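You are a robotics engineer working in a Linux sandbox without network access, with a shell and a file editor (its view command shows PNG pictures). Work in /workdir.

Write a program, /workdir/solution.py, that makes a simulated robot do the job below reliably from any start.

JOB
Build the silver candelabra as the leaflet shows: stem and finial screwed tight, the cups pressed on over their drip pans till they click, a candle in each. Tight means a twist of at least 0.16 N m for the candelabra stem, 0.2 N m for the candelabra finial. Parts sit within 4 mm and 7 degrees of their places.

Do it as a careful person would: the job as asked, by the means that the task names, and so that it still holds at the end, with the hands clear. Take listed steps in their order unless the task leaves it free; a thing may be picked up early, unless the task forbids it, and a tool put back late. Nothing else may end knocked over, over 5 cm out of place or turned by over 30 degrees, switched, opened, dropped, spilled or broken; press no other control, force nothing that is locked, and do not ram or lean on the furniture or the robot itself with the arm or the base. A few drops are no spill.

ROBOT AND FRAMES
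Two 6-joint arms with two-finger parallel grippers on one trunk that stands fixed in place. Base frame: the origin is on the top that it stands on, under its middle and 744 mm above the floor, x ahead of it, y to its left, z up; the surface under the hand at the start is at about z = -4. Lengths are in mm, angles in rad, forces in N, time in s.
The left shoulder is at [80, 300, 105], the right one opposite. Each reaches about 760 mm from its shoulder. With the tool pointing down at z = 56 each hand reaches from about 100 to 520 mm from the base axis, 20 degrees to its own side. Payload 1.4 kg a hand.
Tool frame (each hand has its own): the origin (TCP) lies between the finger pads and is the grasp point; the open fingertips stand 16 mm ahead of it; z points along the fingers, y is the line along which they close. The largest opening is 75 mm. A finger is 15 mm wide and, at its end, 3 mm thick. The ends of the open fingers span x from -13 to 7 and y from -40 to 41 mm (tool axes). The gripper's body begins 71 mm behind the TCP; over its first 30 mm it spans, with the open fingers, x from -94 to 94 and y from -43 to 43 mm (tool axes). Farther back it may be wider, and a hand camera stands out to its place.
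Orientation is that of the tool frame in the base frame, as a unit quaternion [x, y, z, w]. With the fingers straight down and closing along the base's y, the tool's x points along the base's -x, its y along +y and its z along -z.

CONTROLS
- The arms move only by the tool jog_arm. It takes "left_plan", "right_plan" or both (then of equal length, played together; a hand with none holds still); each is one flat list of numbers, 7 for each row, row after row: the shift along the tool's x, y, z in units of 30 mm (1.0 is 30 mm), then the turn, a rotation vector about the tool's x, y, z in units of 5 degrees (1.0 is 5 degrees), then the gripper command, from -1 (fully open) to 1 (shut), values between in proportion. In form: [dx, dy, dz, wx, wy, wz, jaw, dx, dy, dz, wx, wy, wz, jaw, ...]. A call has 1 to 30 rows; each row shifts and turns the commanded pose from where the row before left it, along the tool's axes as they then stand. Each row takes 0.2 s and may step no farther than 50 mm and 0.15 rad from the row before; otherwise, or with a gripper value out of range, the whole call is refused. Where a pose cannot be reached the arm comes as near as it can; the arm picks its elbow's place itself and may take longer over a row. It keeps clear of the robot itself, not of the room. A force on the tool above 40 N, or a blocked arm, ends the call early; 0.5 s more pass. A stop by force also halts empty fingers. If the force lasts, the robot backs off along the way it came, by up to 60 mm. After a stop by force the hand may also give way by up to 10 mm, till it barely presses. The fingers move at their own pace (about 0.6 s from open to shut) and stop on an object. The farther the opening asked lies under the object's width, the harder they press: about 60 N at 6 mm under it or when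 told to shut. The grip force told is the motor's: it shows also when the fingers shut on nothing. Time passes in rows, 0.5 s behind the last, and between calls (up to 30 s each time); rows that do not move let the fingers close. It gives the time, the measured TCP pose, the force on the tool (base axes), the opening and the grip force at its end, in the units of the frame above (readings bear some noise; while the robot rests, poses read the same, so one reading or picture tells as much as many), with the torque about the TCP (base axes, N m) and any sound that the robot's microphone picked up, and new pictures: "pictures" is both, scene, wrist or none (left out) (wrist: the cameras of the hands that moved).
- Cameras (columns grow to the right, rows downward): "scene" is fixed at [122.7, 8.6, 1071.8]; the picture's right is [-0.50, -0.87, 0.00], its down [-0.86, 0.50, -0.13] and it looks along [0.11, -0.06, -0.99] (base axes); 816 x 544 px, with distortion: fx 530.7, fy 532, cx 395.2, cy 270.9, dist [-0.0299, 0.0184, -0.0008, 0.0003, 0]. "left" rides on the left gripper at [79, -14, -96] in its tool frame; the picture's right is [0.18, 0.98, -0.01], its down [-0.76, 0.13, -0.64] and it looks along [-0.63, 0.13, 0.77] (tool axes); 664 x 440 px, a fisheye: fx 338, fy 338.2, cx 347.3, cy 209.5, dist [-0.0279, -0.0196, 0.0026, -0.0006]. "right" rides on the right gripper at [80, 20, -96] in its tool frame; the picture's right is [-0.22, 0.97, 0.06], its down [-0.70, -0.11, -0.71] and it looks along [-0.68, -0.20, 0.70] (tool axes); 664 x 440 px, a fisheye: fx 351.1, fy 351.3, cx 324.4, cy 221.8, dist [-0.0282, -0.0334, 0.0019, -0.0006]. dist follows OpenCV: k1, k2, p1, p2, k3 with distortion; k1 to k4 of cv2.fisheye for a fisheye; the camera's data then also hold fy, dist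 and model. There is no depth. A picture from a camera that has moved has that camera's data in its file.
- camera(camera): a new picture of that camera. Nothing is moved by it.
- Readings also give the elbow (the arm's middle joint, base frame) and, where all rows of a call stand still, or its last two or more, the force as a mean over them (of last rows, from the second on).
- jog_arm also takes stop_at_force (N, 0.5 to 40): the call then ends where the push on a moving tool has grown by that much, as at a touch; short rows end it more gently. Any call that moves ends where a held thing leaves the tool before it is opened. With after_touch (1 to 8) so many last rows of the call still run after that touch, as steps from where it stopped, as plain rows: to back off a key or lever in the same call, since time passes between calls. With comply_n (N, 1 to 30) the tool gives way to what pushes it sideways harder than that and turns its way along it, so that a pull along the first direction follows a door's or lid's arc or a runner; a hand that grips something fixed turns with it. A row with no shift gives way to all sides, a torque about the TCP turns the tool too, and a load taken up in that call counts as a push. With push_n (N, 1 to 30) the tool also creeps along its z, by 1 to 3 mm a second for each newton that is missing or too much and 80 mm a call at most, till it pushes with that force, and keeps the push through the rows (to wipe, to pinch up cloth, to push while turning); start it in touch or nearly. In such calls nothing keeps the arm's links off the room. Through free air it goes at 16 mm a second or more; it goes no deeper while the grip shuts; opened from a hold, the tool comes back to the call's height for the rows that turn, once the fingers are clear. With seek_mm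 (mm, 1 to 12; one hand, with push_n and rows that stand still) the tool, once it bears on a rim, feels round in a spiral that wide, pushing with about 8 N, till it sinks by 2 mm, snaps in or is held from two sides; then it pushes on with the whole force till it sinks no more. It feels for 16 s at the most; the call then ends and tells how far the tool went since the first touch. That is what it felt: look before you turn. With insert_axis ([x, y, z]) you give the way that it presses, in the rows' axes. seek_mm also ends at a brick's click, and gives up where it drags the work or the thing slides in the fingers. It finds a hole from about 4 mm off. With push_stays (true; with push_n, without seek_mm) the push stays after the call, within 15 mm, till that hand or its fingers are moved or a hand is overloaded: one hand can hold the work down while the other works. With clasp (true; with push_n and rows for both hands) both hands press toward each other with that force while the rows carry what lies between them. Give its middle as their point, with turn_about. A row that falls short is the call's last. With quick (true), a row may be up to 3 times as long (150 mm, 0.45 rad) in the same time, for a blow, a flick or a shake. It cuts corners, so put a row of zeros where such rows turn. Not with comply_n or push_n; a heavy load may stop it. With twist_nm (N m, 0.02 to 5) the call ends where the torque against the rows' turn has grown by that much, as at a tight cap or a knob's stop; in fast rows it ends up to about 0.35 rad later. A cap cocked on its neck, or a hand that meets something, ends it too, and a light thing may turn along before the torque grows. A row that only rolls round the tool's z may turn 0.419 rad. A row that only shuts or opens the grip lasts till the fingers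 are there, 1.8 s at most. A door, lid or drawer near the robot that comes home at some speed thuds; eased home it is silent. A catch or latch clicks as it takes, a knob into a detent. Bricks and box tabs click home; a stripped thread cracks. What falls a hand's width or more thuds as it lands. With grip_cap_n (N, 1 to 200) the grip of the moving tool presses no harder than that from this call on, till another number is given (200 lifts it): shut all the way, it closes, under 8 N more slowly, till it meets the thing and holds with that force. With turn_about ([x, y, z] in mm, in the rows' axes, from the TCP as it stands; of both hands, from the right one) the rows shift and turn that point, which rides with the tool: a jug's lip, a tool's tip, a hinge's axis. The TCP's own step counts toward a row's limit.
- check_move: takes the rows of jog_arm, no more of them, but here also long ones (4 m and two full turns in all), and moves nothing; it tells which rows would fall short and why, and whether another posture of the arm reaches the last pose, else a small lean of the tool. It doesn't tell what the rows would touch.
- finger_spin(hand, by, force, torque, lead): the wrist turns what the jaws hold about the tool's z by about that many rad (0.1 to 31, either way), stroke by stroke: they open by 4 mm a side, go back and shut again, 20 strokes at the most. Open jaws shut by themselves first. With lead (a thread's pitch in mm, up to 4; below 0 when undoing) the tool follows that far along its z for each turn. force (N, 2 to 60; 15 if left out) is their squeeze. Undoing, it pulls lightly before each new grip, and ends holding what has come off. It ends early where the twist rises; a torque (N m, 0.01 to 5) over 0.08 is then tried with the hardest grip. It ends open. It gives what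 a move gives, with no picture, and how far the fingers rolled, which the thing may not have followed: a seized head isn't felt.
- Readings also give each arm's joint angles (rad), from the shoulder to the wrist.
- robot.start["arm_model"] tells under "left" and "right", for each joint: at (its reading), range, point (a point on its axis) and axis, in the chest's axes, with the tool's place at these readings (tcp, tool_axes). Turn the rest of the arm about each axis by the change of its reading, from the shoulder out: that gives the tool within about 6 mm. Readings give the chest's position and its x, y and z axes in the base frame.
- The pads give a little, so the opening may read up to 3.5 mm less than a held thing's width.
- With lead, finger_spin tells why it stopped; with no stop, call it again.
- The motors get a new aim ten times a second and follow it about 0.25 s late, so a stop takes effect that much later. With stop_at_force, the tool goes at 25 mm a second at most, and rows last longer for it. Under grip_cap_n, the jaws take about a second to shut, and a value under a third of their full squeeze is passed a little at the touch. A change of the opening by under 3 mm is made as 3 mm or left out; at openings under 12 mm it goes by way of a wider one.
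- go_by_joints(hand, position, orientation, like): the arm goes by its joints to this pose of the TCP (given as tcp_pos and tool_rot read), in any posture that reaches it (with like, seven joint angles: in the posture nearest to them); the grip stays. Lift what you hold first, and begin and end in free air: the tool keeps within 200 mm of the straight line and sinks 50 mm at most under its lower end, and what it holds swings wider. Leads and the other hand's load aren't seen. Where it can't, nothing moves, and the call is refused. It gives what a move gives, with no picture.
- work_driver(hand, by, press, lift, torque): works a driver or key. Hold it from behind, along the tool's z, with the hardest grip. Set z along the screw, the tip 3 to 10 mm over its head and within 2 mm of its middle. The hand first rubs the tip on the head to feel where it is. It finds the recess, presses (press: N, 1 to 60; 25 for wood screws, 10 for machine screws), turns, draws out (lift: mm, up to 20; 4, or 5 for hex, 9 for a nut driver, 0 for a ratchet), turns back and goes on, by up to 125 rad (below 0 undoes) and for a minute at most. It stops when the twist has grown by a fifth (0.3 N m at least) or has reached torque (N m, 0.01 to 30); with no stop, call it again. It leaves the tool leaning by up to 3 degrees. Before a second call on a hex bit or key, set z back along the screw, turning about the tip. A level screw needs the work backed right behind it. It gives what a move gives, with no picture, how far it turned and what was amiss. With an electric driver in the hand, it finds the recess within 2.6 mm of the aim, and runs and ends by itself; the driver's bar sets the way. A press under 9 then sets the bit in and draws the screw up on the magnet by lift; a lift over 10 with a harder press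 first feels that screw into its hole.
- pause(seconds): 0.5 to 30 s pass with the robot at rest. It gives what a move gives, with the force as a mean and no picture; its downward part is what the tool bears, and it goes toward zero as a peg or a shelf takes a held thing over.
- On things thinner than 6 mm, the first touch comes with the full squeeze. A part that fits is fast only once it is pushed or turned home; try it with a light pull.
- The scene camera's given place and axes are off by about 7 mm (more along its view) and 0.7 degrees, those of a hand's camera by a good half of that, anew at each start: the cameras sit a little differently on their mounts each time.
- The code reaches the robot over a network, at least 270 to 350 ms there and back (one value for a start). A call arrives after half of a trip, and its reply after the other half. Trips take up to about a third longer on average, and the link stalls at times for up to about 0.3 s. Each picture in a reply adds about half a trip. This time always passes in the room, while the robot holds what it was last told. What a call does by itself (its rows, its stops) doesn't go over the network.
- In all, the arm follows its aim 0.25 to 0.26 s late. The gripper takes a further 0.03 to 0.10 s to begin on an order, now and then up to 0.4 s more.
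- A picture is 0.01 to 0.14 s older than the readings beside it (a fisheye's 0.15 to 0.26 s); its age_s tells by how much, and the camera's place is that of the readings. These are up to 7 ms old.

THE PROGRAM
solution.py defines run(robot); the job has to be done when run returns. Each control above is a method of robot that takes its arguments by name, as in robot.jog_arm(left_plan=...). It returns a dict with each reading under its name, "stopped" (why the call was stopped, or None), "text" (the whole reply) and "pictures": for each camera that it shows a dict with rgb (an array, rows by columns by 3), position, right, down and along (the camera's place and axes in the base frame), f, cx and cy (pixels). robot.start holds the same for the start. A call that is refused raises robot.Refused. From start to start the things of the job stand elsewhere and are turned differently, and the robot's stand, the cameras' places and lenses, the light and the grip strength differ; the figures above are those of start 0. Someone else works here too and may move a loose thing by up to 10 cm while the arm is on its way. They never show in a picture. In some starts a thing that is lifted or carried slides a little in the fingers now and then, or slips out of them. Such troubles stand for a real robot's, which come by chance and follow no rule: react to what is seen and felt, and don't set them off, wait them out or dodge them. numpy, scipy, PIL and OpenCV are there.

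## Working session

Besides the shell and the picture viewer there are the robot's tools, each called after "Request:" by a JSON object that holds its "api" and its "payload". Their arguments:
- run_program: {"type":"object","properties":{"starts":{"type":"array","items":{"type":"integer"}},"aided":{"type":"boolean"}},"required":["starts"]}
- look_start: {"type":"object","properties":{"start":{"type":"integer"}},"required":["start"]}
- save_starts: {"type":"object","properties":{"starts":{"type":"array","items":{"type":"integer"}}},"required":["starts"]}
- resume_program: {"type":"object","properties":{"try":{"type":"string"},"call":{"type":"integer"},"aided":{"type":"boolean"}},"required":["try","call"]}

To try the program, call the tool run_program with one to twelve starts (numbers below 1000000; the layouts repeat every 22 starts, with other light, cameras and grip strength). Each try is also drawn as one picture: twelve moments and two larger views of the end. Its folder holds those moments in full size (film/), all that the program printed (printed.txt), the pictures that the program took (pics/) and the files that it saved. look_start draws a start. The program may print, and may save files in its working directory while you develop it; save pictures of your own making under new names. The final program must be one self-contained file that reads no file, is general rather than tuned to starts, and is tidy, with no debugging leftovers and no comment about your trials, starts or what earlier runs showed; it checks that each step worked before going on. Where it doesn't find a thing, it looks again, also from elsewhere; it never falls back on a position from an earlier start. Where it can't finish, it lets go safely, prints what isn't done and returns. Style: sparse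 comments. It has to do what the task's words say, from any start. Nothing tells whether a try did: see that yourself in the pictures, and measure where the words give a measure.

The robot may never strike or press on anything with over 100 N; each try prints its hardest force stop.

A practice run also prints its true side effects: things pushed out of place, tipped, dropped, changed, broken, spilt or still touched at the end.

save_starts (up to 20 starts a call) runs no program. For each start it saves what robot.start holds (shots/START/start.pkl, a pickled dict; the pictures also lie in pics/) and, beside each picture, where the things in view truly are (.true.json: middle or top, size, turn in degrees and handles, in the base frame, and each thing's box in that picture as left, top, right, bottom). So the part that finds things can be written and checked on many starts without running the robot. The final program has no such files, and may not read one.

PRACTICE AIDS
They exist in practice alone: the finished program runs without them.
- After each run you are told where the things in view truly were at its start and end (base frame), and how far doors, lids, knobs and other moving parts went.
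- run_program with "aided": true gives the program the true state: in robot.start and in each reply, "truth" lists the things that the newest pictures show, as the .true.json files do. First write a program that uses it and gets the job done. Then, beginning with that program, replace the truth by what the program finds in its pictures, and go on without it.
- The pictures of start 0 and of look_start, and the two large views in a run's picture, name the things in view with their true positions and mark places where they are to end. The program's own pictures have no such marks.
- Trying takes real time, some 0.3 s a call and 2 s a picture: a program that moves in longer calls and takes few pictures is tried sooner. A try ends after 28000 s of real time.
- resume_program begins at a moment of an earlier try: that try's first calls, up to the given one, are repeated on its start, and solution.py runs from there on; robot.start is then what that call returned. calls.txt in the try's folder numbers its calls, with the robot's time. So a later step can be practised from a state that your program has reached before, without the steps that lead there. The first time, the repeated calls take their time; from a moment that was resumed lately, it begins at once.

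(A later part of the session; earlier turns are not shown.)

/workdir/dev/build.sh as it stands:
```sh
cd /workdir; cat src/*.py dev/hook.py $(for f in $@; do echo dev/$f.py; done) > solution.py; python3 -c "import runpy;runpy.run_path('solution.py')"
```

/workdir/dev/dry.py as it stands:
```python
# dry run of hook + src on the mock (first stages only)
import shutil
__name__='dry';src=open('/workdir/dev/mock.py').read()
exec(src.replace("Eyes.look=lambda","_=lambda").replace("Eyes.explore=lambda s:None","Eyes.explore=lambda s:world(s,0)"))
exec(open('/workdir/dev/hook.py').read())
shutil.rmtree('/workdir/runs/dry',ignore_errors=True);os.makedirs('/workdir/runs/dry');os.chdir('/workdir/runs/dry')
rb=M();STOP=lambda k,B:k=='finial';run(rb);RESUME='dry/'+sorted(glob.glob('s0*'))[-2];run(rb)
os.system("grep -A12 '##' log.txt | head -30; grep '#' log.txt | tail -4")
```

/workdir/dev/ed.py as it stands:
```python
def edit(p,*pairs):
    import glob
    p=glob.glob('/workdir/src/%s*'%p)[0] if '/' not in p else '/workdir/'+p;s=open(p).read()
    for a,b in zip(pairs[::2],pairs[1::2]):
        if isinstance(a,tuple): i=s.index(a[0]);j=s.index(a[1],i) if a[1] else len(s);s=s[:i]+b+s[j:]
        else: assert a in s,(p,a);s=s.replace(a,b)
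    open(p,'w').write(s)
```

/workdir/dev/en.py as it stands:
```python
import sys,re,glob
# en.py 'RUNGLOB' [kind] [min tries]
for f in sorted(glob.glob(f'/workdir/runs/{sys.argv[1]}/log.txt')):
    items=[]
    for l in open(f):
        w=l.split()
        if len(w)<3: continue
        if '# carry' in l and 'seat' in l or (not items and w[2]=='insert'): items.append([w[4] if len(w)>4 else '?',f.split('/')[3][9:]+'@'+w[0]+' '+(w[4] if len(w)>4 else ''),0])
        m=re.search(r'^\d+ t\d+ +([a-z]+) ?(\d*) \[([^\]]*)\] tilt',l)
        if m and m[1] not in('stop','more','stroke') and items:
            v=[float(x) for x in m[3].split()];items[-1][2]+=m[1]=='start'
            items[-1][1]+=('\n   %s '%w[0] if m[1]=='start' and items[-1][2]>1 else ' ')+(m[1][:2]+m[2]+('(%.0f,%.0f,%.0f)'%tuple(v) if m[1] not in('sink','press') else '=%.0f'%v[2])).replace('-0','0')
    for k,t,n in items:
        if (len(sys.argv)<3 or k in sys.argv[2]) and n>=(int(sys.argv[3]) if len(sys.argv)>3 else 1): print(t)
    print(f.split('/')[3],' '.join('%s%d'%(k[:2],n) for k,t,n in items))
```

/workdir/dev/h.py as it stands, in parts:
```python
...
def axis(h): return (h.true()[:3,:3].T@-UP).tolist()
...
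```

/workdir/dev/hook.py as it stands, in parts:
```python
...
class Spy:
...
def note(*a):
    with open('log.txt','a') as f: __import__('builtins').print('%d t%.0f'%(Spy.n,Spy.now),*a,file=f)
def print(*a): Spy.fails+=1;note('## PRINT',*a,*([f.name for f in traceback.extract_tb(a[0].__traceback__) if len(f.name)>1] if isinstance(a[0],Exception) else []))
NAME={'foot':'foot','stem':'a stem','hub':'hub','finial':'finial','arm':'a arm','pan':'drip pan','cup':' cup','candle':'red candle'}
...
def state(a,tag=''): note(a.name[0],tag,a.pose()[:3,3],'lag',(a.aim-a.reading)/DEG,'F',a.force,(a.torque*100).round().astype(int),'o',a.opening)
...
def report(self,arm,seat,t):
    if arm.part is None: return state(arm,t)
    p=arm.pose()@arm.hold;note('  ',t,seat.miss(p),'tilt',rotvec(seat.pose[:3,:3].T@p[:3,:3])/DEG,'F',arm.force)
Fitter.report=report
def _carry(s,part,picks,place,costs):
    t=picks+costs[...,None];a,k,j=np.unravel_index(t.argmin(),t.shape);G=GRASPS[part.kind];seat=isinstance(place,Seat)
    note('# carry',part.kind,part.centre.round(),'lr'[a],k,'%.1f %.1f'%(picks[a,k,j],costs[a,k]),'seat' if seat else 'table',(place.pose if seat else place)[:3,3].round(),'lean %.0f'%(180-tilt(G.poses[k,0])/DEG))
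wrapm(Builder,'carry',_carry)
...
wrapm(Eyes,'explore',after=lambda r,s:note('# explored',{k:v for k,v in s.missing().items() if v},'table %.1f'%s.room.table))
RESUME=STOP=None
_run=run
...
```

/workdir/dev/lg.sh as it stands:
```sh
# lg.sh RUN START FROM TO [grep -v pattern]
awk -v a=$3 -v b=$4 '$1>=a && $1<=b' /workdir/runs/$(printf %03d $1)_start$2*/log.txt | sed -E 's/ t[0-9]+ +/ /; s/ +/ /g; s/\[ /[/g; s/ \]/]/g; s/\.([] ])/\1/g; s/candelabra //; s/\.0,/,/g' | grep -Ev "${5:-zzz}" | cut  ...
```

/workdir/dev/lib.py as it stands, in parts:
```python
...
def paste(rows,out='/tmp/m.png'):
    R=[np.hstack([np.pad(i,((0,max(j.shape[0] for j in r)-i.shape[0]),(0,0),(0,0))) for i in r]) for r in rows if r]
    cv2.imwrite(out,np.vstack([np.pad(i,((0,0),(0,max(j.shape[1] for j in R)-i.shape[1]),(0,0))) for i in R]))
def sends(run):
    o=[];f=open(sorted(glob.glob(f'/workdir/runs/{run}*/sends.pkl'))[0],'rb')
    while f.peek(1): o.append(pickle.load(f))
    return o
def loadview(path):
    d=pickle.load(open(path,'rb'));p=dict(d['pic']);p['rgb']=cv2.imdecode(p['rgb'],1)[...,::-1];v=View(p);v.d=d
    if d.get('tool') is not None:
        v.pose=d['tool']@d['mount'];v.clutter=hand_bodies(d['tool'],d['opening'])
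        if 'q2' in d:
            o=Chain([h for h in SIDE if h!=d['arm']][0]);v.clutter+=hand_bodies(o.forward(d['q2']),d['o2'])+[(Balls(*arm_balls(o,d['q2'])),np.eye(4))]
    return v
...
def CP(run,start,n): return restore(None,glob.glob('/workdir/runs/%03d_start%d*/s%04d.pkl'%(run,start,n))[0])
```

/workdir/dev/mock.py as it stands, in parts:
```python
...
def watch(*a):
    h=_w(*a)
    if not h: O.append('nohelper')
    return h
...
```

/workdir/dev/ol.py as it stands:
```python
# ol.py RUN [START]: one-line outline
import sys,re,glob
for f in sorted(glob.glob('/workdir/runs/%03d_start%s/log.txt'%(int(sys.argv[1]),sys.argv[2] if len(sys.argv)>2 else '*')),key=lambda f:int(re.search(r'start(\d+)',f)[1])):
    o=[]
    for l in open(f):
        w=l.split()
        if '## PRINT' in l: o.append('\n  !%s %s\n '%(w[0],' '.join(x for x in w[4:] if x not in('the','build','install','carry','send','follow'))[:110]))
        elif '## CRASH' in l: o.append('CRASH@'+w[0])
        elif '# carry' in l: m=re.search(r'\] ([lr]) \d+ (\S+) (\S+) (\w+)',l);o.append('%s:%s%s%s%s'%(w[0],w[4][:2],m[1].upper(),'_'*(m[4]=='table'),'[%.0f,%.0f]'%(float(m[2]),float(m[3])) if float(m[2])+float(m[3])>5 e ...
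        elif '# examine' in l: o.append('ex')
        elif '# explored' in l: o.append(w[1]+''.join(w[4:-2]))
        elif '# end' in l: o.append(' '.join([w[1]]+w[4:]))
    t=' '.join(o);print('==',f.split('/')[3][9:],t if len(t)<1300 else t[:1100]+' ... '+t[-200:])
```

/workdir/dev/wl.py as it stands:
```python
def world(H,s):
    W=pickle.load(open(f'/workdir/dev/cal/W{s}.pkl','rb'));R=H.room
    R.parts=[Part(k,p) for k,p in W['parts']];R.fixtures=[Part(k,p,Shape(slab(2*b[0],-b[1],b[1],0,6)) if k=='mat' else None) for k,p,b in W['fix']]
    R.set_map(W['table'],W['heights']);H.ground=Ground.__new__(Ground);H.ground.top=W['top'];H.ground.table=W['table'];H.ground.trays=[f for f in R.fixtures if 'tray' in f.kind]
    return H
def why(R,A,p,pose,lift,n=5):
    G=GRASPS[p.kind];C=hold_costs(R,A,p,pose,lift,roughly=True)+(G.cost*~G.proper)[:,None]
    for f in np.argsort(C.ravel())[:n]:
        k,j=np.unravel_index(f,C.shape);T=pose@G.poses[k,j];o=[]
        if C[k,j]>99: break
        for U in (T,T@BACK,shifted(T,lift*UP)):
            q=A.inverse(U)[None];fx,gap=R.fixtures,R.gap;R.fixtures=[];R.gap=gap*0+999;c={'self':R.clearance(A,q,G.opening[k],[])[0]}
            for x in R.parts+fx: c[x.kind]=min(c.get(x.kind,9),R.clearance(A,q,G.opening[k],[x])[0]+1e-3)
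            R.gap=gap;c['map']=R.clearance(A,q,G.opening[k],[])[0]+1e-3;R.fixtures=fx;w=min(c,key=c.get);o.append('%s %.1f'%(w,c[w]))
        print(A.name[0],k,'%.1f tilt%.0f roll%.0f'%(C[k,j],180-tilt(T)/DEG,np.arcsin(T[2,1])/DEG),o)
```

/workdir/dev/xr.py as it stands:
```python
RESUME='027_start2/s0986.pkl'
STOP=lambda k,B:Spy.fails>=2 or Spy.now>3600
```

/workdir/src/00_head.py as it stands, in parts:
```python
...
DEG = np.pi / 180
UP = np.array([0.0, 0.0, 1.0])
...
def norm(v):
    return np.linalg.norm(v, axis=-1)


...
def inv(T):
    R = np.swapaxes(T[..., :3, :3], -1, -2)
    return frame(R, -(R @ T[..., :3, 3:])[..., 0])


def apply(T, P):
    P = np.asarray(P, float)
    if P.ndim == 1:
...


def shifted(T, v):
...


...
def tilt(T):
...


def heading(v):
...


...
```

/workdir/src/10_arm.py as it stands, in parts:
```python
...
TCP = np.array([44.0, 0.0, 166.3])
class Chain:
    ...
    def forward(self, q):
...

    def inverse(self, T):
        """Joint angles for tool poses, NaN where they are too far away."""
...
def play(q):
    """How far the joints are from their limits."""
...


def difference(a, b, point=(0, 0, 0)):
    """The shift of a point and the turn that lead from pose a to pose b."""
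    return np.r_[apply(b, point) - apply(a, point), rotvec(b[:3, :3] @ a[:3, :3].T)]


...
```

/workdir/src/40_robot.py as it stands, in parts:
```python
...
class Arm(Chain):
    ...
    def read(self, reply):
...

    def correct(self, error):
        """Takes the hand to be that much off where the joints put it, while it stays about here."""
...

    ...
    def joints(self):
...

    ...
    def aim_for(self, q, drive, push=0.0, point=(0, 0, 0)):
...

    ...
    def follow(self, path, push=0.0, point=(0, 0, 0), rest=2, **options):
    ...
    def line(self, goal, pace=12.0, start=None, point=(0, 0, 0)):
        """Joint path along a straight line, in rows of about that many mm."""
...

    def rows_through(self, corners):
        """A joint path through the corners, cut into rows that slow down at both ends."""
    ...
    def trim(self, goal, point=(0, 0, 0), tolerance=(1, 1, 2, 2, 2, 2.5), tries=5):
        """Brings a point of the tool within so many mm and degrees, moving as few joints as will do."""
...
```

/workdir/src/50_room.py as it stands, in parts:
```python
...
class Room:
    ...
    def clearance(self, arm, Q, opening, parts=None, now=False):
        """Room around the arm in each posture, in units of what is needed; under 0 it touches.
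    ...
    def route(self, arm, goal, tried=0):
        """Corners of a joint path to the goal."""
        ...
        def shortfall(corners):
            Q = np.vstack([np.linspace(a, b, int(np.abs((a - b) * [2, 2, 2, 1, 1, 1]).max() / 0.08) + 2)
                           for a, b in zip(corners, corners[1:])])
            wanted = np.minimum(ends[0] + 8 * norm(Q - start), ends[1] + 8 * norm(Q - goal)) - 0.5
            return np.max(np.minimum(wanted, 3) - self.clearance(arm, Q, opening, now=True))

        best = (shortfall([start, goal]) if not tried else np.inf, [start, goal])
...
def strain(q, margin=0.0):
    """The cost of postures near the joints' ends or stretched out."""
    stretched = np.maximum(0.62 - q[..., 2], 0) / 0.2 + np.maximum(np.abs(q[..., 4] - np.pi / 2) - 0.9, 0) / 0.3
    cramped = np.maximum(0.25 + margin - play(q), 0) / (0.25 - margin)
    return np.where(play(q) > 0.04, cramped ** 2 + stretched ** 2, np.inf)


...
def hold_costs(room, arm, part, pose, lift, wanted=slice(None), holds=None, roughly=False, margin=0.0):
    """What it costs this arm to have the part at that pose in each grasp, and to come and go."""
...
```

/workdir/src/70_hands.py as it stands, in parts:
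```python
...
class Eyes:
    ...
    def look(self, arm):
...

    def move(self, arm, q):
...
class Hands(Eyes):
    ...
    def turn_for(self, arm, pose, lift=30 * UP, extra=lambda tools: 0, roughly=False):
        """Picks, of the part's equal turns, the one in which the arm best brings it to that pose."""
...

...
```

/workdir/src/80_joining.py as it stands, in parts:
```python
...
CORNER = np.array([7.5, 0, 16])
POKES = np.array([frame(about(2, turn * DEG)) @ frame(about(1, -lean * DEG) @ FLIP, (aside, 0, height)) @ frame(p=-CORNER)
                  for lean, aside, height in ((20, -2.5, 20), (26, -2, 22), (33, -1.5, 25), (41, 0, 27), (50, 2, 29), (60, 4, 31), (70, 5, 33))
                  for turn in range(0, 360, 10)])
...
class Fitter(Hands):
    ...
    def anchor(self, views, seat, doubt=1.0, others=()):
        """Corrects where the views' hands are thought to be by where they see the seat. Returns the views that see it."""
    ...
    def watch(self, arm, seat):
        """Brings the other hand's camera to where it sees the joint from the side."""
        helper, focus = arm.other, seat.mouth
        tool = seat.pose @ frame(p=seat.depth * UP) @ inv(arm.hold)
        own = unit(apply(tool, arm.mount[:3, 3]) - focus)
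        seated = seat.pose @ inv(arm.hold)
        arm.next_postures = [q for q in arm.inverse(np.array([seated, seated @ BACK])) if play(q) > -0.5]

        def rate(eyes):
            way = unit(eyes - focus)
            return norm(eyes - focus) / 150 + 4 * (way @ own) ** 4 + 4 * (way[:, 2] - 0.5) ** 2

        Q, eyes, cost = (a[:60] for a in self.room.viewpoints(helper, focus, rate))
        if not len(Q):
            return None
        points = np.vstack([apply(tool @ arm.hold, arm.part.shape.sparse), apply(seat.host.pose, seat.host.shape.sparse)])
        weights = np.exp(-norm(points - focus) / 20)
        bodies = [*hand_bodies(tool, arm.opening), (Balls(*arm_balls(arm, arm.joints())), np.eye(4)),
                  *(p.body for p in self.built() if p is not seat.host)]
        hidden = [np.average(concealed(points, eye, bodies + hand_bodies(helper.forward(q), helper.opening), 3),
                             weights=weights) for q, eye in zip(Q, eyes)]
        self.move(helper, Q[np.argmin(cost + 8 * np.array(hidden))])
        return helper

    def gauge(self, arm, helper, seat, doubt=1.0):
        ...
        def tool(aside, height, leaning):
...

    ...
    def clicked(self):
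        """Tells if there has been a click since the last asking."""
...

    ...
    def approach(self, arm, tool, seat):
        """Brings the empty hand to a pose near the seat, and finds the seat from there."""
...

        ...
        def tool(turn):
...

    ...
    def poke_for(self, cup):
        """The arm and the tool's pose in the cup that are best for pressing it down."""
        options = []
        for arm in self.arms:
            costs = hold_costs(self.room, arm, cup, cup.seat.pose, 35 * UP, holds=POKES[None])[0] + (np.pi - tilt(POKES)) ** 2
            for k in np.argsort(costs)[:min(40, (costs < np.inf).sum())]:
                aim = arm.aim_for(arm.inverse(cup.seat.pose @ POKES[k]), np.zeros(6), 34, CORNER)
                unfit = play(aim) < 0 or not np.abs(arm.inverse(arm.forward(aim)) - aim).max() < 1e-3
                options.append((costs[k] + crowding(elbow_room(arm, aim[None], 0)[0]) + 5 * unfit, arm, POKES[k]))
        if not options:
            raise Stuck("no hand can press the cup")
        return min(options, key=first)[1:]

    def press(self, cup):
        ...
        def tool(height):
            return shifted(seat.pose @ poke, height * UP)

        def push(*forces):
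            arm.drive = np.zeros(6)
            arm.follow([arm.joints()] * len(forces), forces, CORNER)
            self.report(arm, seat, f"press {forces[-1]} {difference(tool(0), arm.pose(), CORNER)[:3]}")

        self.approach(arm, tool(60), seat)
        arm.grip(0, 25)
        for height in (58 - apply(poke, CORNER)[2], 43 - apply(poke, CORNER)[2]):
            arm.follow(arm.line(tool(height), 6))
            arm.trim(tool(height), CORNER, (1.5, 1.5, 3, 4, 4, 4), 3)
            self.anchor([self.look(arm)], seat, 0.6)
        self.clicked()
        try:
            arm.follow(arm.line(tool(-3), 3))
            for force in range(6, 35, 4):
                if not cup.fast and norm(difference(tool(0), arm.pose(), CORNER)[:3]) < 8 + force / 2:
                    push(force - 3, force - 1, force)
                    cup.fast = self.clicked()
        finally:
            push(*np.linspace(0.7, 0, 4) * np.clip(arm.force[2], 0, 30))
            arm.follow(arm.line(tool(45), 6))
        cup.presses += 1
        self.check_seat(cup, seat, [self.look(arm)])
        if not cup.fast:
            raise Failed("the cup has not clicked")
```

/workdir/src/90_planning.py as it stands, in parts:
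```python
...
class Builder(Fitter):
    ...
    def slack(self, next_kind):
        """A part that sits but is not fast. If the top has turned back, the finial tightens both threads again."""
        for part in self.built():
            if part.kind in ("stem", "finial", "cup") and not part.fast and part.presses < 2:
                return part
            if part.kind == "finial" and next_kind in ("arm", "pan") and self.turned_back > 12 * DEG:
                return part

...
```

View /tmp/m.png

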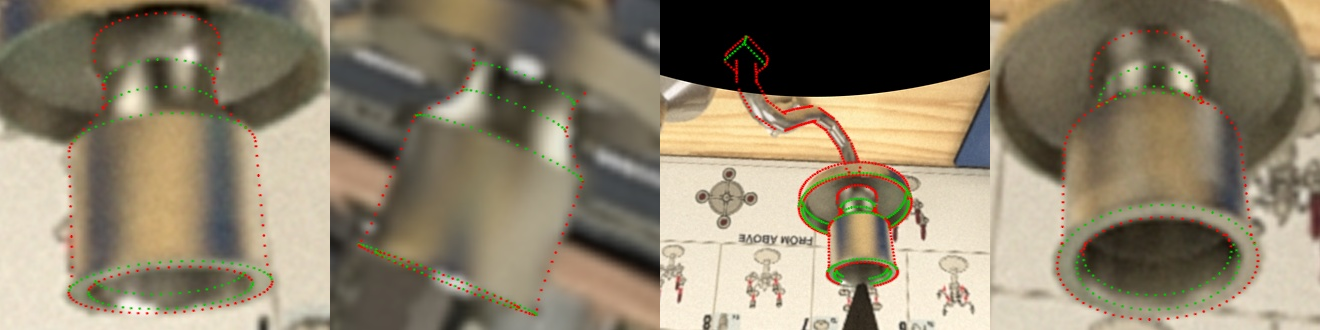

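```bash
cd /workdir && cat > /tmp/e.py <<'EOF'
exec(open('/workdir/dev/ed.py').read())
edit('80',"        cup.presses += 1\n","        cup.fast, cup.presses = cup.fast or self.clicked(), cup.presses + 1\n")
edit('dev/hook.py',"    if arm.part is None: return state(arm,t)\n","""    if arm.part is None:
        state(arm,t)
        if 'press' in t and SEE:
            arm.robot.camera(camera='scene');note('   S',*['%s%s %d'%(x['name'][-4:],np.array(x['centre']).astype(int),x['tilt']) for x in Spy.truth if 'hub' in x['name'] or 'foot' in x['name'] or norm(x['centre']-seat.mouth)<60])
        return
""","RESUME=STOP=None","RESUME=STOP=SEE=None")
EOF
python3 /tmp/e.py; printf "RESUME='027_start2/s0986.pkl';SEE=1\nSTOP=lambda k,B:Spy.fails>=4 or Spy.now>4500\n_b=Builder.build\ndef build(s): s.recover(Failed());_b(s)\nBuilder.build=build\n" > dev/xr.py; sh dev/build.sh xr; sh dev/lg.sh 30 2 1044 1196 'attempt|  *T |anchor' | head -40
```

```text
1044 check_seat r cup 0.28 [-0.2 -1 -1] [0.2 -1.2 -0.1]
1044 # seated cup [-0.8 -0.6 1] 1.2 False
1044 ## PRINT the cup has not clicked build press
1044 # recover
1058 peek [343.1 -125.4 143.4] [1050, 1055, 1058]
1058 refit lrr host13 0.23 [0.4 -0.1 0] [0 0 -0.4]
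1058 inspect lrr pan 0.40 [0.2 -0.7 -0.2] [-1 0.6 0.3]
1058 inspect lrr pan 0.34 [0.1 1.2 -0] [0.6 1.4 0]
1058 inspect lrr pan 0.33 [-1.5 0.2 0.3] [0.3 0.3 0.4]
1058 inspect lrr pan 0.07 [1.8 1.1 0.7] [0.3 0.3 -0.1]
1058 inspect lrr hub 0.30 [0 -0.3 0.4] [1 -1.3 -1.1]
1058 inspect lrr stem 0.25 [-0.1 -0.4 -0.2] [0.4 -0.4 -0]
1058 inspect lrr arm 0.32 [-0.4 0.5 0.6] [0.5 -1.2 0.6]
1058 inspect lrr arm 0.32 [-0.9 0.1 0.4] [0.9 -0.7 -0.2]
1058 inspect lrr arm 0.31 [0.3 0.5 0.8] [0.7 0.7 -0.6]
1058 inspect lrr finial 0.25 [-0 -0.1 0.6] [-0 -0.5 0.2]
1058 inspect lrr cup 0.27 [0.7 1.8 -0.7] [-0.3 1.3 0.4]
1058 inspect lrr arm 0.07 [1.5 -0.7 -0.5] [-0.9 -0.6 0.7]
1069 peek [338.6 -130.3 14.4] [1061, 1066, 1069]
1069 search pan[281 -48]1.6 |
1077 peek [393 -289 14.4] [1074, 1077]
1077 search |
1083 peek [545 7 14.4] [1080, 1083]
1083 search |
1182 search arm[530 192]1.4 |
1196 r press 6 [-0.6 -0.7 -4.2] [404 -64.9 202.5] lag [-0 1.9 0.8 3.4 -0.6 0.3] F [0.6 0.2 3] [-5 -3 3] o 0.0
```

Request:
{"api": "resume_program", "payload": {"try": "027_start2", "call": 986, "aided": true}}

```text
start 2: the program ran to its end; ended at 3826 s after 695 calls; force stops 0; side effects: none; picture: runs/031_start2/film.png
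truly, at the start (base frame, mm): candelabra foot middle [341.0, -127.0, 20.0], turned -135.0 degrees; candelabra hub middle [148.0, 60.0, 8.0], turned -74.0 degrees; candelabra arm middle [277.0, 154.0, 14.0], turned 143.0 degrees; drip pan middle [234.0, -304.0, 18.0], turned -83.0 degrees; red candle middle [252.0, -455.0, 52.0], turned 89.0 degrees; candelabra arm middle [533.0, 193.0, 10.0], turned 96.0 degrees; drip pan middle [313.0, -295.0, 18.0], turned -10.0 degrees; red candle middle [332.0, -446.0, 52.0], turned 67.0 degrees; candelabra arm middle [352.0, 106.0, 14.0], turned -141.0 degrees; drip pan middle [393.0, -285.0, 18.0], turned -83.0 degrees; red candle middle [411.0, -436.0, 52.0], turned 5.0 degrees; candelabra arm middle [474.0, 171.0, 14.0], turned -80.0 degrees; drip pan middle [472.0, -275.0, 18.0], turned -71.0 degrees; red candle middle [490.0, -426.0, 52.0], turned 94.0 degrees; candelabra stem middle [174.0, -152.0, 11.0], turned -159.0 degrees; candelabra finial middle [414.0, 155.0, 18.0], turned -174.0 degrees
truly, at the end (base frame, mm): candelabra foot middle [340.0, -128.0, 20.0], turned -138.0 degrees; candelabra hub middle [339.0, -128.0, 127.0], turned -133.0 degrees; candelabra arm middle [381.0, -84.0, 147.0], turned 47.0 degrees; drip pan middle [405.0, -58.0, 165.0], turned -110.0 degrees; red candle middle [266.0, -60.0, 227.0], turned 106.0 degrees; candelabra arm middle [294.0, -87.0, 147.0], turned 137.0 degrees; drip pan middle [273.0, -198.0, 165.0], turned 6.0 degrees; red candle middle [407.0, -55.0, 227.0], turned 112.0 degrees; candelabra arm middle [384.0, -170.0, 147.0], turned -43.0 degrees; drip pan middle [409.0, -195.0, 165.0], turned -67.0 degrees; red candle middle [412.0, -196.0, 227.0], turned -3.0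 degrees; candelabra arm middle [297.0, -173.0, 147.0], turned -133.0 degrees; drip pan middle [269.0, -62.0, 165.0], turned 47.0 degrees; red candle middle [270.0, -200.0, 227.0], turned 112.0 degrees; candelabra stem middle [340.0, -128.0, 91.0], turned 168.0 degrees; candelabra finial middle [340.0, -128.0, 172.0], turned -120.0 degrees
```

```bash
cd /workdir; python3 dev/ol.py 031 2 | cut -c1-900; python3 dev/en.py '031_*' | cut -c1-220; sh dev/lg.sh 31 2 986 2000 | grep -E 'press|  *S |heard|seated|PRINT' | sed -E 's/\[[0-9. -]+\] lag \[[0-9. -]+\]//; s/\[[0-9 -]+\] o 0.0//' | head -44
```

```text
== 2 1125:paR_ 1141:arL_ 1160:arR[2,13] 1195:paL 1231:cuR 1301:cuR ex 1365:cuR 1422:cuR_ 1438:cuL 
  !1451 pose is out of reach insert watch move
  1478:cuR 1541:caR 1569:caR 1601:caR 1631:caR 
  !1679 The candelabra is built.
  t3826 real 2127 busy 1953 cpu 168 mem 282
2@1160 arm st(0,-2,22) la(-2,-3,20) sl(0,1,16) sl(1,2,17) up(1,3,6) si0=0 si0=1 se(1,-1,1)
2@1195 pan st(-2,-2,18) la(-2,-1,14) sl(-2,-1,13) sl(1,2,11) up(1,1,0) si0=-2 si0=-2 se(1,0,0)
2@1231 cup st(-2,-2,17) la(-2,-1,12) sl(0,-1,12) sl(1,-2,11) sl(2,1,6) up(2,2,1) si0=0 si0=0 se(0,0,1)
2@1301 cup st(-2,0,16) la(-2,1,13) sl(-1,2,12) sl(1,1,12) sl(1,2,7) up(2,0,1) si0=1 se(1,2,1)
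2@1365 cup st(-2,0,18) la(-1,0,14) sl(-2,0,13) sl(1,2,8) up(1,3,0) si0=0 se(0,2,2)
2@1478 cup st(-2,0,17) la(-3,-1,14) sl(-1,0,14) sl(-2,-2,14) sl(5,-1,11) up(4,-3,2) si0=0 si0=0 se(2,-1,2)
2@1541 candle st(-3,0,21) la(-3,-2,15) sl(0,1,12) up(-1,-4,1) si0=-4 se(2,0,-3)
2@1569 candle st(-3,1,22) la(-1,1,13) up(0,4,5) si0=-2 si0=-2 se(0,0,-3)
2@1601 candle st(-2,-2,22) la(-2,-1,9) up(-2,-1,-2) si0=-2 se(1,0,2)
2@1631 candle st(-2,0,20) la(0,0,14) up(2,-1,2) si0=-2 si0=-2 se(0,0,-2)
031_start2 ar1 pa1 cu1 cu1 cu1 cu0 cu1 ca1 ca1 ca1 ca1
1195 # seated arm [0.1 -0.4 0.4] 1.7 False
1231 # seated pan [0.2 0.4 0.1] 0.3 False
1268 # seated cup [0.2 0.2 0.8] 1.1 False
1282 r press 6 [1 -1.2 -4.8]  F [-1.1 -0.9 2.3] 
1283 S foot[340 -128 20] 0 hub[339 -128 127] 0 arm[382 -84 146] 3 pan[407 -58 163] 3
1284 r press 10 [-0.2 0.4 -6.7]  F [0 0.4 6.7] 
1285 S foot[340 -128 20] 0 hub[339 -128 127] 0 arm[382 -84 146] 4 pan[407 -58 163] 4
1286 r press 14 [0 0.3 -8.4]  F [1.1 1 11.7] 
1287 S foot[340 -128 20] 0 hub[339 -128 127] 0 arm[382 -84 145] 5 pan[407 -57 162] 5
1288 r press 18 [-0.1 -0 -10.8]  F [1.2 0.8 15.9] 
1289 S foot[340 -128 20] 0 hub[339 -128 127] 0 arm[382 -83 145] 6 pan[407 -57 161] 6
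1290 r press 22 [-0.4 -0.5 -14.5]  F [0.6 0.6 19.7] 
1291 S foot[340 -128 20] 0 hub[339 -128 127] 0 arm[382 -83 144] 6 pan[407 -57 160] 6
1292 r press 26 [-0.3 0.4 -18.8]  F [1.8 1.4 24.6] 
1293 S foot[340 -128 20] 0 hub[339 -128 127] 0 arm[382 -83 144] 6 pan[408 -57 160] 6
1294 r press 30 [-0.2 -0.1 -20.7]  F [1.3 0.8 27.9] 
1295 S foot[340 -128 20] 0 hub[339 -128 127] 0 arm[382 -83 144] 6 pan[408 -57 160] 6
1296 r press 34 [-0.1 0.1 -21.5]  F [-0.2 0.2 30.9] 
1297 S foot[340 -128 20] 0 hub[339 -128 127] 0 arm[382 -83 144] 7 pan[408 -57 159] 7
1298 !! {'heard': 'snap'}
1298 r press 0.0 [3.5 1.2 -7.2]  F [-1.4 -0.9 6.9] 
1299 S foot[340 -128 20] 0 hub[339 -128 127] 0 arm[382 -84 145] 5 pan[407 -58 162] 5
1301 # seated cup [-1.3 0.3 1.3] 0.7 True
1332 # seated cup [0.7 0.1 1.9] 1.0 False
1345 r press 6 [-0.4 -1.4 -1.1]  F [1.2 -0.3 4.7] 
1346 S foot[340 -128 20] 0 hub[339 -128 127] 0 arm[384 -170 146] 3 pan[409 -196 163] 3
1347 r press 10 [-1 -2.4 -2.6]  F [1.5 -0.1 8.4] 
1348 S foot[340 -128 20] 0 hub[339 -128 127] 0 arm[384 -171 145] 4 pan[409 -197 162] 4
1349 r press 14 [-1.3 -3.7 -5.5]  F [0.9 0 10.7] 
1350 S foot[340 -128 20] 0 hub[339 -128 127] 0 arm[383 -171 145] 5 pan[409 -197 161] 5
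1351 !! {'heard': 'snap'}
1351 r press 18 [-1.9 -4.7 -7.4]  F [1.3 -0.4 16.7] 
1352 S foot[340 -128 20] 0 hub[339 -128 127] 0 arm[383 -172 145] 5 pan[409 -198 161] 5
1353 r press 0.0 [0.9 -4.1 -3.6]  F [-0.6 -0.1 4.1] 
1354 S foot[340 -128 20] 0 hub[339 -128 127] 0 arm[383 -171 145] 4 pan[409 -197 162] 4
1356 # seated cup [-0.7 -1.2 3] 1.2 True
1396 # seated cup [0.8 0.7 2] 0.6 False
1411 r press 6 [-0.4 -1.6 0.3]  F [0 -0 3.3] 
1412 S foot[340 -128 20] 0 hub[339 -128 127] 0 arm[295 -86 146] 3 pan[269 -61 164] 3
1413 r press 10 [-1.1 -2 -0.5]  F [0.3 0.8 6.4] 
1414 S foot[340 -128 20] 0 hub[339 -128 127] 0 arm[294 -86 146] 4 pan[268 -61 163] 4
1415 r press 14 [-2.8 -2.8 -3.1]  F [-0.3 0.6 9.4] 
1416 S foot[340 -128 20] 0 hub[339 -128 127] 0 arm[294 -86 145] 5 pan[267 -61 162] 5
1417 !! {'heard': 'snap'}
```

View /workdir/runs/031_start2/film.png

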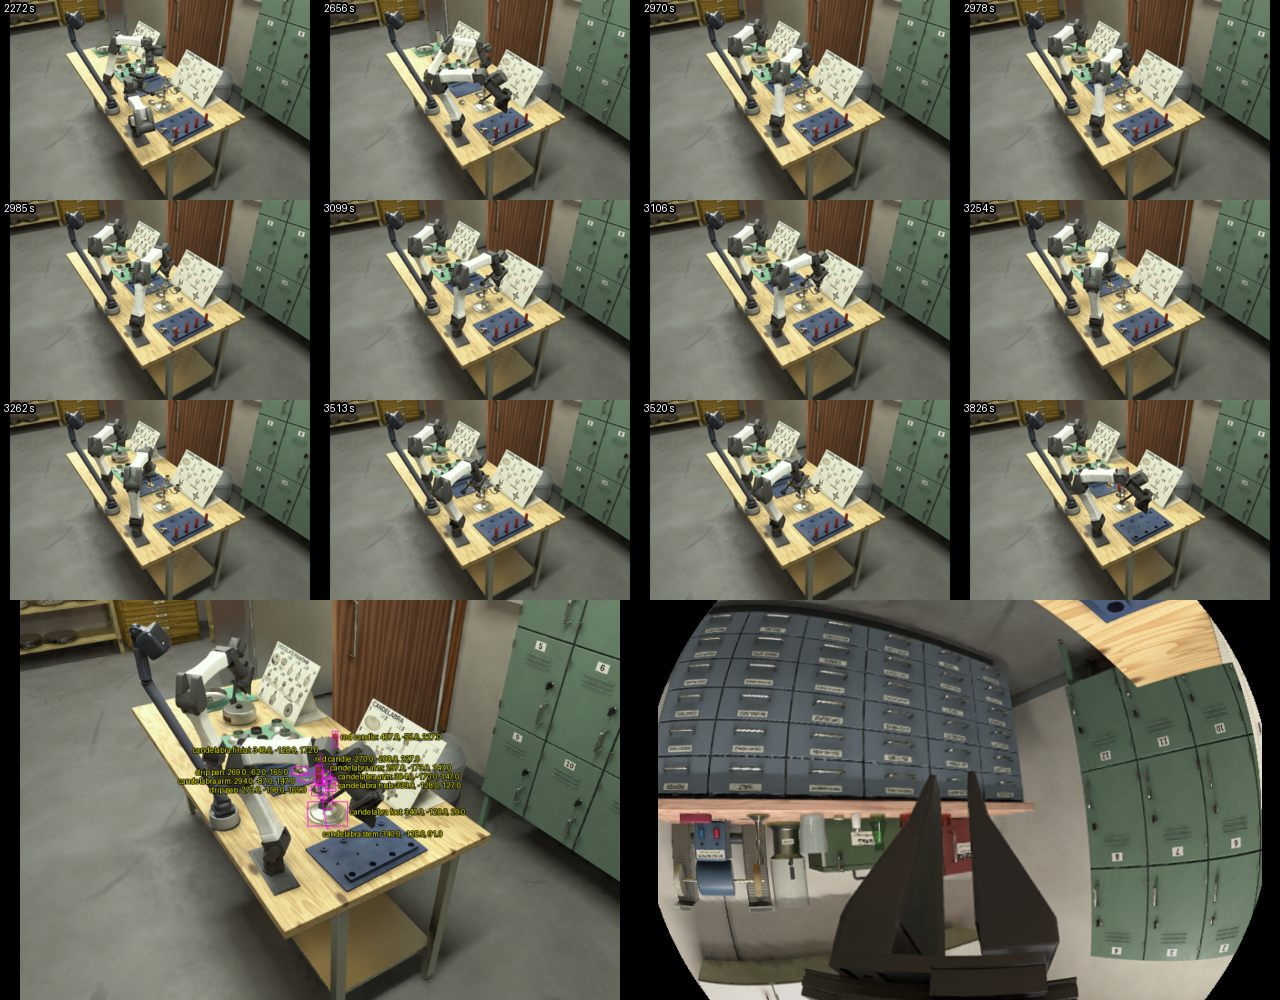

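```bash
cd /workdir
sh dev/lg.sh 31 2 1417 2000 | grep -E 'press|heard|seated|PRINT|picked' | sed -E 's/\[[0-9. -]+\] lag \[[0-9. -]+\]//; s/\[[0-9 -]+\] o 0.0//' | head -24; cat > /tmp/t.py <<'EOF'
exec(open('/workdir/dev/lib.py').read())
for s in sends('031'):
    if s['n'] in (1282,1345,1411,1525,1527): T=Chain(s['h']).forward(s['q']);print(s['n'],180-tilt(T)/DEG,heading(T[:3,2])/DEG)
v=loadview(sorted(glob.glob('/workdir/runs/031*/v*'))[-1]);print([(t['name'][-6:],t['tilt']) for t in v.d['truth']])
paste([[loadview(f).rgb[::-1,::-1,::-1][40:,80:-80] for f in sorted(glob.glob('/workdir/runs/031*/v*'))[-3:]]])
EOF
OMP_NUM_THREADS=1 python3 /tmp/t.py;  sh dev/lg.sh 31 2 1670 2000 | cut -d' ' -f2- | tr '\n' ';' | cut -c1-1300
```

```text
1417 !! {'heard': 'snap'}
1417 r press 18 [-3.7 -3.1 -5]  F [-0.3 1.1 14.5] 
1419 r press 0.0 [-3.6 0.3 -3]  F [-0.2 -0.3 3.3] 
1422 # seated cup [0.4 1.1 2.6] 2.3 True
1429 picked 24.8
1449 picked 25.6
1451 ## PRINT the pose is out of reach build install carry insert watch move follow send send
1485 picked 24.8
1515 # seated cup [-0 -0.6 2.2] 3.0 False
1528 r press 6 [2.3 -1.1 10]  F [0.1 0 5] 
1530 r press 10 [-6.5 -5.5 -0.3]  F [0.4 0.7 3.5] 
1532 r press 14 [-7.6 -7.1 -3.2]  F [0.4 0.8 10.6] 
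1534 r press 18 [-9.3 -7.2 -6.5]  F [0.7 0.4 14.9] 
1536 !! {'heard': 'snap'}
1536 r press 22 [-9.6 -7 -9.2]  F [0.8 -0 18.3] 
1538 r press 0.0 [-6.4 -3.9 -3.4]  F [-1.1 -0.3 6.5] 
1541 # seated cup [0.9 0.3 1.8] 3.7 True
1548 picked 19.8
1569 # seated candle [1.2 0.1 -3.7] 1.4 False
1580 picked 19.4
1601 # seated candle [-0.2 1.3 -2.2] 1.9 False
1610 picked 19.4
1631 # seated candle [0.1 0.2 -2.1] 1.4 False
1641 picked 19.8
1282 30.049705815268112 22.536804882366507
1345 25.354281620481714 20.30998065540561
1411 26.207662982356595 44.29000498711591
1525 26.588202552609687 27.865980045796263
1527 29.47029153516496 27.029047553002457
[('a foot', 0), ('ra hub', 0), ('ra arm', 2), ('ip pan', 2), ('candle', 2), ('ra arm', 2), ('ip pan', 3), ('candle', 2), ('ra arm', 2), ('ip pan', 2), ('candle', 2), ('ra arm', 3), ('ip pan', 2), ('candle', 3), ('a stem', 0), ('finial', 0)]
peek [336.5 -130.3 167.7] [1671, 1676, 1679];refit lrr host20 0.23 [-1.2 -1.1 0.1] [0 0 1.9];inspect lrr candle 0.56 [3 1.9 -2.1] [0.6 1.4 0.2];inspect lrr candle 0.53 [1.5 2.1 -1.2] [-0.3 0.9 -0.3];inspect lrr candle 0.54 [2.5 3.2 -1.5] [-0.6 0.9 0.2];inspect lrr candle 0.54 [0.2 0.4 -0.5] [0.1 -0.1 -0.4];inspect lrr pan 0.33 [-0.1 -0 0.1] [-0.3 0.5 0.1];inspect lrr pan 0.37 [0.7 1.5 -0.7] [0.7 2.3 -0.8];inspect lrr pan 0.37 [-0.7 -0.1 0.6] [0.6 0.4 0.4];inspect lrr hub 0.25 [-0.5 -0.3 0.5] [1.9 -0.7 -0.2];inspect lrr stem 0.18 [-0.8 -0.8 -0.1] [-0.3 -1 0.1];inspect lrr arm 0.31 [-1.4 0.5 1.3] [1.8 0.5 0.1];inspect lrr arm 0.21 [-1.1 -0.7 1] [0.1 0.2 -0.1];inspect lrr arm 0.35 [0.2 0.2 0.8] [-0.5 0.7 -0.8];inspect lrr finial 0.22 [0 -0.3 0.3] [0 -0 -0.3];inspect lrr cup 0.23 [0.6 0.7 -1.6] [-1.2 3.1 -0.6];inspect lrr cup 0.24 [-0 -0.2 -1.4] [0.9 1.6 -0.2];inspect lrr cup 0.21 [2.8 0.1 -2.1] [-0.5 1.2 0.5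];inspect lrr cup 0.25 [1 1.2 -1.6] [-0.2 0.7 0];inspect lrr pan 0.40 [0.6 -0.7 -0.8] [-0.5 0.2 -0.4];inspect lrr arm 0.28 [-0.9 -0.3 0.4] [-0.4 0.2 0.1];## PRINT The is built.;# end real 2127 busy 1953 cpu 168 mem 282;
```

View /tmp/m.png

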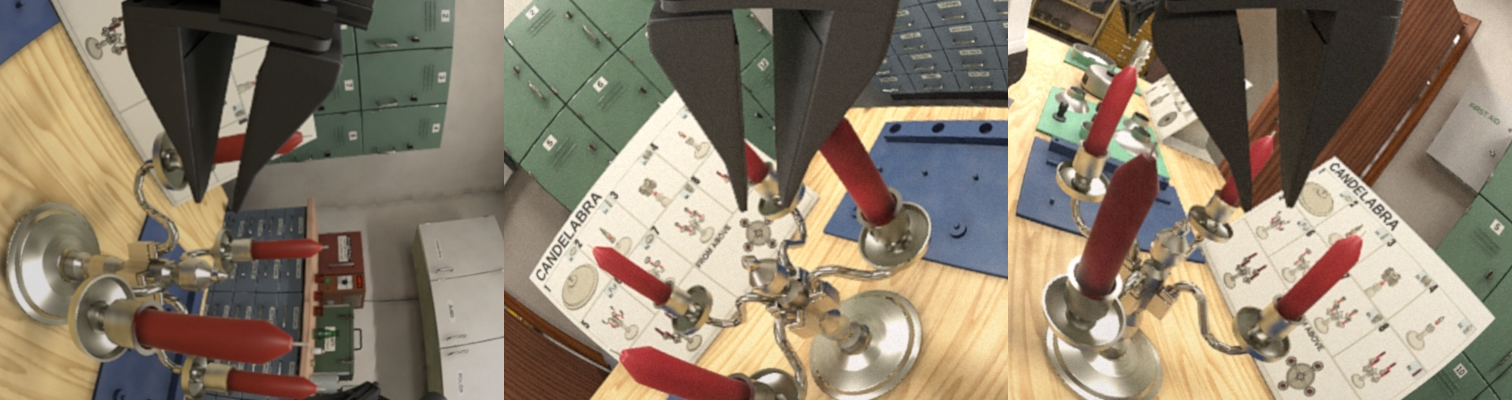

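```bash
cd /workdir && cat > /tmp/t.py <<'EOF'
exec(open('/workdir/dev/lib.py').read())
B,(f,arm,seat)=CP(31,2,1449)
arm.correct(-arm.correction);print(B.turn_for(arm, seat.pose, seat.lift, functools.partial(B.hidden, arm, seat)))
q=arm.inverse(shifted(seat.pose, seat.lift) @ inv(arm.hold));arm.reading=arm.aim=q-arm.offset
def mv(h,q):
    print(h.joints(),q)
    for t in range(3):
        P=np.array(h.rows_through(B.room.route(h,q,t)));A=np.array([h.aim_for(p,0*p) for p in P]);e=np.abs(h.inverse(h.forward(A))-A).max(1);print(A[e>1e-3][:2],h.inverse(h.forward(A))[e>1e-3][:2])
B.move=mv;B.watch(arm,seat)
EOF
OMP_NUM_THREADS=1 python3 /tmp/t.py
```

```text
0.0
[-0.71 -0.34  1.8   0.95  1.57 -0.  ] [-0.08 -1.24  2.23  1.16  1.26  0.28]
[] []
[] []
[] []
```

```bash
cd /workdir && cat > /tmp/e.py <<'EOF'
exec(open('/workdir/dev/ed.py').read())
edit('10',"def difference(",'''def outreach(q):
    """How far the wrist is ahead of the first joint's axis."""
    fore = q[..., 1] + q[..., 2]
    return 20 + 264 * np.sin(q[..., 1]) + 245 * np.sin(fore) - 60 * np.cos(fore) + 74 * np.sin(fore + q[..., 3])


def difference(''')
edit('50',"return np.where(play(q) > 0.04, cramped ** 2 + stretched ** 2, np.inf)","""folded = np.maximum(60 - outreach(q), 0) / 25
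    return np.where((play(q) > 0.04) & (folded < 1.5), cramped ** 2 + stretched ** 2 + folded ** 2, np.inf)""",
"""            return np.max(np.minimum(wanted, 3) - self.clearance(arm, Q, opening, now=True))
""","""            folded = outreach(Q).min() < min(25, *outreach(Q[[0, -1]])) - 8
            return np.max(np.minimum(wanted, 3) - self.clearance(arm, Q, opening, now=True)) + 9 * folded
""")
edit('80',"((20, -2.5, 20), (26, -2, 22), (33, -1.5, 25), (41, 0, 27), (50, 2, 29), (60, 4, 31), (70, 5, 33))","((27, -5, 24), (35, -4, 27), (42, -3, 29), (50, -1, 30), (60, 1, 32), (70, 3, 34))",
"+ (np.pi - tilt(POKES)) ** 2","+ ((tilt(POKES) / DEG - 138) / 15) ** 2",
"costs = hold_costs(self.room, arm, cup, cup.seat.pose, 35 * UP, holds=POKES[None])[0] +","costs = hold_costs(self.room, arm, cup, cup.seat.pose, 35 * UP, holds=POKES[None])[0]\n            costs += cup.presses * self.room.rng.random(len(POKES)) +",
"""        self.move(helper, Q[np.argmin(cost + 8 * np.array(hidden))])
        return helper
""","""        for k in np.argsort(cost + 8 * np.array(hidden))[:3]:
            with contextlib.suppress(Failed):
                self.move(helper, Q[k])
                return helper
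""")
edit('90',"part.presses < 2","part.presses < 3")
EOF
python3 /tmp/e.py; export OMP_NUM_THREADS=1; python3 -c "
exec(open('/workdir/dev/lib.py').read())
c=Chain('right');q=np.array([0,.3,1.2,.5,1.2,.4]);T=c.forward(q);print(outreach(q),T[:3,3]-T[:3,:3]@TCP-c.base)"; (python3 dev/mock.py 6 17 > /tmp/a 2>&1 & python3 dev/mock.py 18 21 >/tmp/b 2>&1; wait; cat /tmp/a /tmp/b | tail -n 12 | cut -c1-600)
```

```text
405.44738376162525 [405.45   0.   298.59]
6 cpu97 t1253 stR r170 huR fiL_[5,0] fiL r135 arL arR^ arR^ arL arR^ arR arL paR paR paR paR cuR pr42 cuR pr42 cuR pr42 cuR_ cuR pr42 caR caR caR caR
17 cpu87 t596 stR r170 huR fiR_ fiR r135 arL arR^[1,4] arL arR arR_ arR_ arR_ arR_ arR_ arR_ arR_ arR_ STUCK loop
18 cpu109 t1194 stR r170 huR fiL_ fiR r125 arR arL^ arL arR arL[3,4] paR paR paR paR[0,5] cuR pl42 cuR pr42 cuR_ cuR_ cuR pr42 cuR_ cuL pl50 caR caR caR caR_ caL nohelper
21 cpu104 t999 stR_ stR r170 huR fiR r135 arR arL^ arL arR^ arR[1,4] arL_ arR paR paR paR paR cuR pr42 cuR_ cuR pr42 cuR_ cuR pl42 !(the goal is out of reach) pl42 !(the goal is out of reach) pl42 !(the goal is out of reach) pl42 !(the goal is out of reach) STUCK mock
```

```bash
cd /workdir && cat > /tmp/e.py <<'EOF'
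exec(open('/workdir/dev/ed.py').read())
edit('80',"cup.seat.pose, 35 * UP, holds","cup.seat.pose, 45 * UP, holds","self.approach(arm, tool(60), seat)","self.approach(arm, tool(45), seat)",
"""        for height in (58 - apply(poke, CORNER)[2], 43 - apply(poke, CORNER)[2]):
            arm.follow(arm.line(tool(height), 6))
            arm.trim(tool(height), CORNER, (1.5, 1.5, 3, 4, 4, 4), 3)
            self.anchor([self.look(arm)], seat, 0.6)
""","""        over = tool(45 - apply(poke, CORNER)[2])
        arm.follow(arm.line(over, 6))
        self.anchor([self.look(arm)], seat, 0.6)
        arm.trim(over, CORNER, (1.2, 1.2, 3, 4, 4, 4), 4)
""","arm.follow(arm.line(tool(45), 6))","arm.follow(arm.line(tool(40), 6))")
edit('dev/hook.py',"def print(*a): Spy.fails+=1;","def print(*a): Spy.fails+=1;__import__('builtins').print(*a) if not isinstance(a[0],Exception) else 0;")
EOF
python3 /tmp/e.py; export OMP_NUM_THREADS=1; printf "STOP=lambda k,B:Spy.fails>=7 or Spy.now>4200\n" > dev/xr.py; sh dev/build.sh xr; (python3 dev/mock.py 21 > /tmp/a 2>&1 & python3 dev/dry.py >/tmp/b 2>&1; wait; cat /tmp/a /tmp/b | tail -n 22 | cut -c1-400); free -m
```

```text
21 cpu122 t1273 stR_ stR r170 huR fiR r135 arR arL^ arL arR^ arR[1,4] arL_ arR paR paR paR paR cuR pr42 cuR_ cuR pr42 cuR_ cuR pr42 caR_ cuR_ cuR pr42 caR caR caR caL
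numpy/linalg/_linalg.py:2431: RuntimeWarning: invalid value encountered in det
  r = _umath_linalg.det(a, signature=signature)
85 t198 ## CRASH (moved[:, :3, :3] @ T[:3, :3].T)] / 1e-5
                                                        ~~~~~~^^^^^^^^^^^^^^^^^^^^^^^^^^^^^^^^
  File "/workdir/src/00_head.py", line 55, in rotvec
    return Rotation.from_matrix(R).as_rotvec()
           ~~~~~~~~~~~~~~~~~~~~^^^
  File "scipy/spatial/transform/_rotation.pyx", line 1159, in scipy.spatial.transform._rotation.Rotation.from_matrix
    u, s, vh = gufunc(a, signature=signature)
               ~~~~~~^^^^^^^^^^^^^^^^^^^^^^^^
    raise LinAlgError("SVD did not converge")
numpy.linalg.LinAlgError: SVD did not converge

107 t194 # seated hub [0. 0. 0.] 0.0 False
107 t194 # end real 28 busy 0 cpu 27 mem 225
85 t198 ## CRASH (moved[:, :3, :3] @ T[:3, :3].T)] / 1e-5
85 t198 # end real 28 busy 0 cpu 27 mem 225
               total        used        free      shared  buff/cache   available
Mem:            3984         394        3374          13         458        3590
Swap:              0           0           0
```

```bash
cd /workdir && export OMP_NUM_THREADS=1; nohup nice python3 dev/mock.py 1 3 4 5 7 8 9 10 11 12 13 14 15 16 19 20 > /tmp/mockall 2>&1 &
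```

```text
(no output)
```

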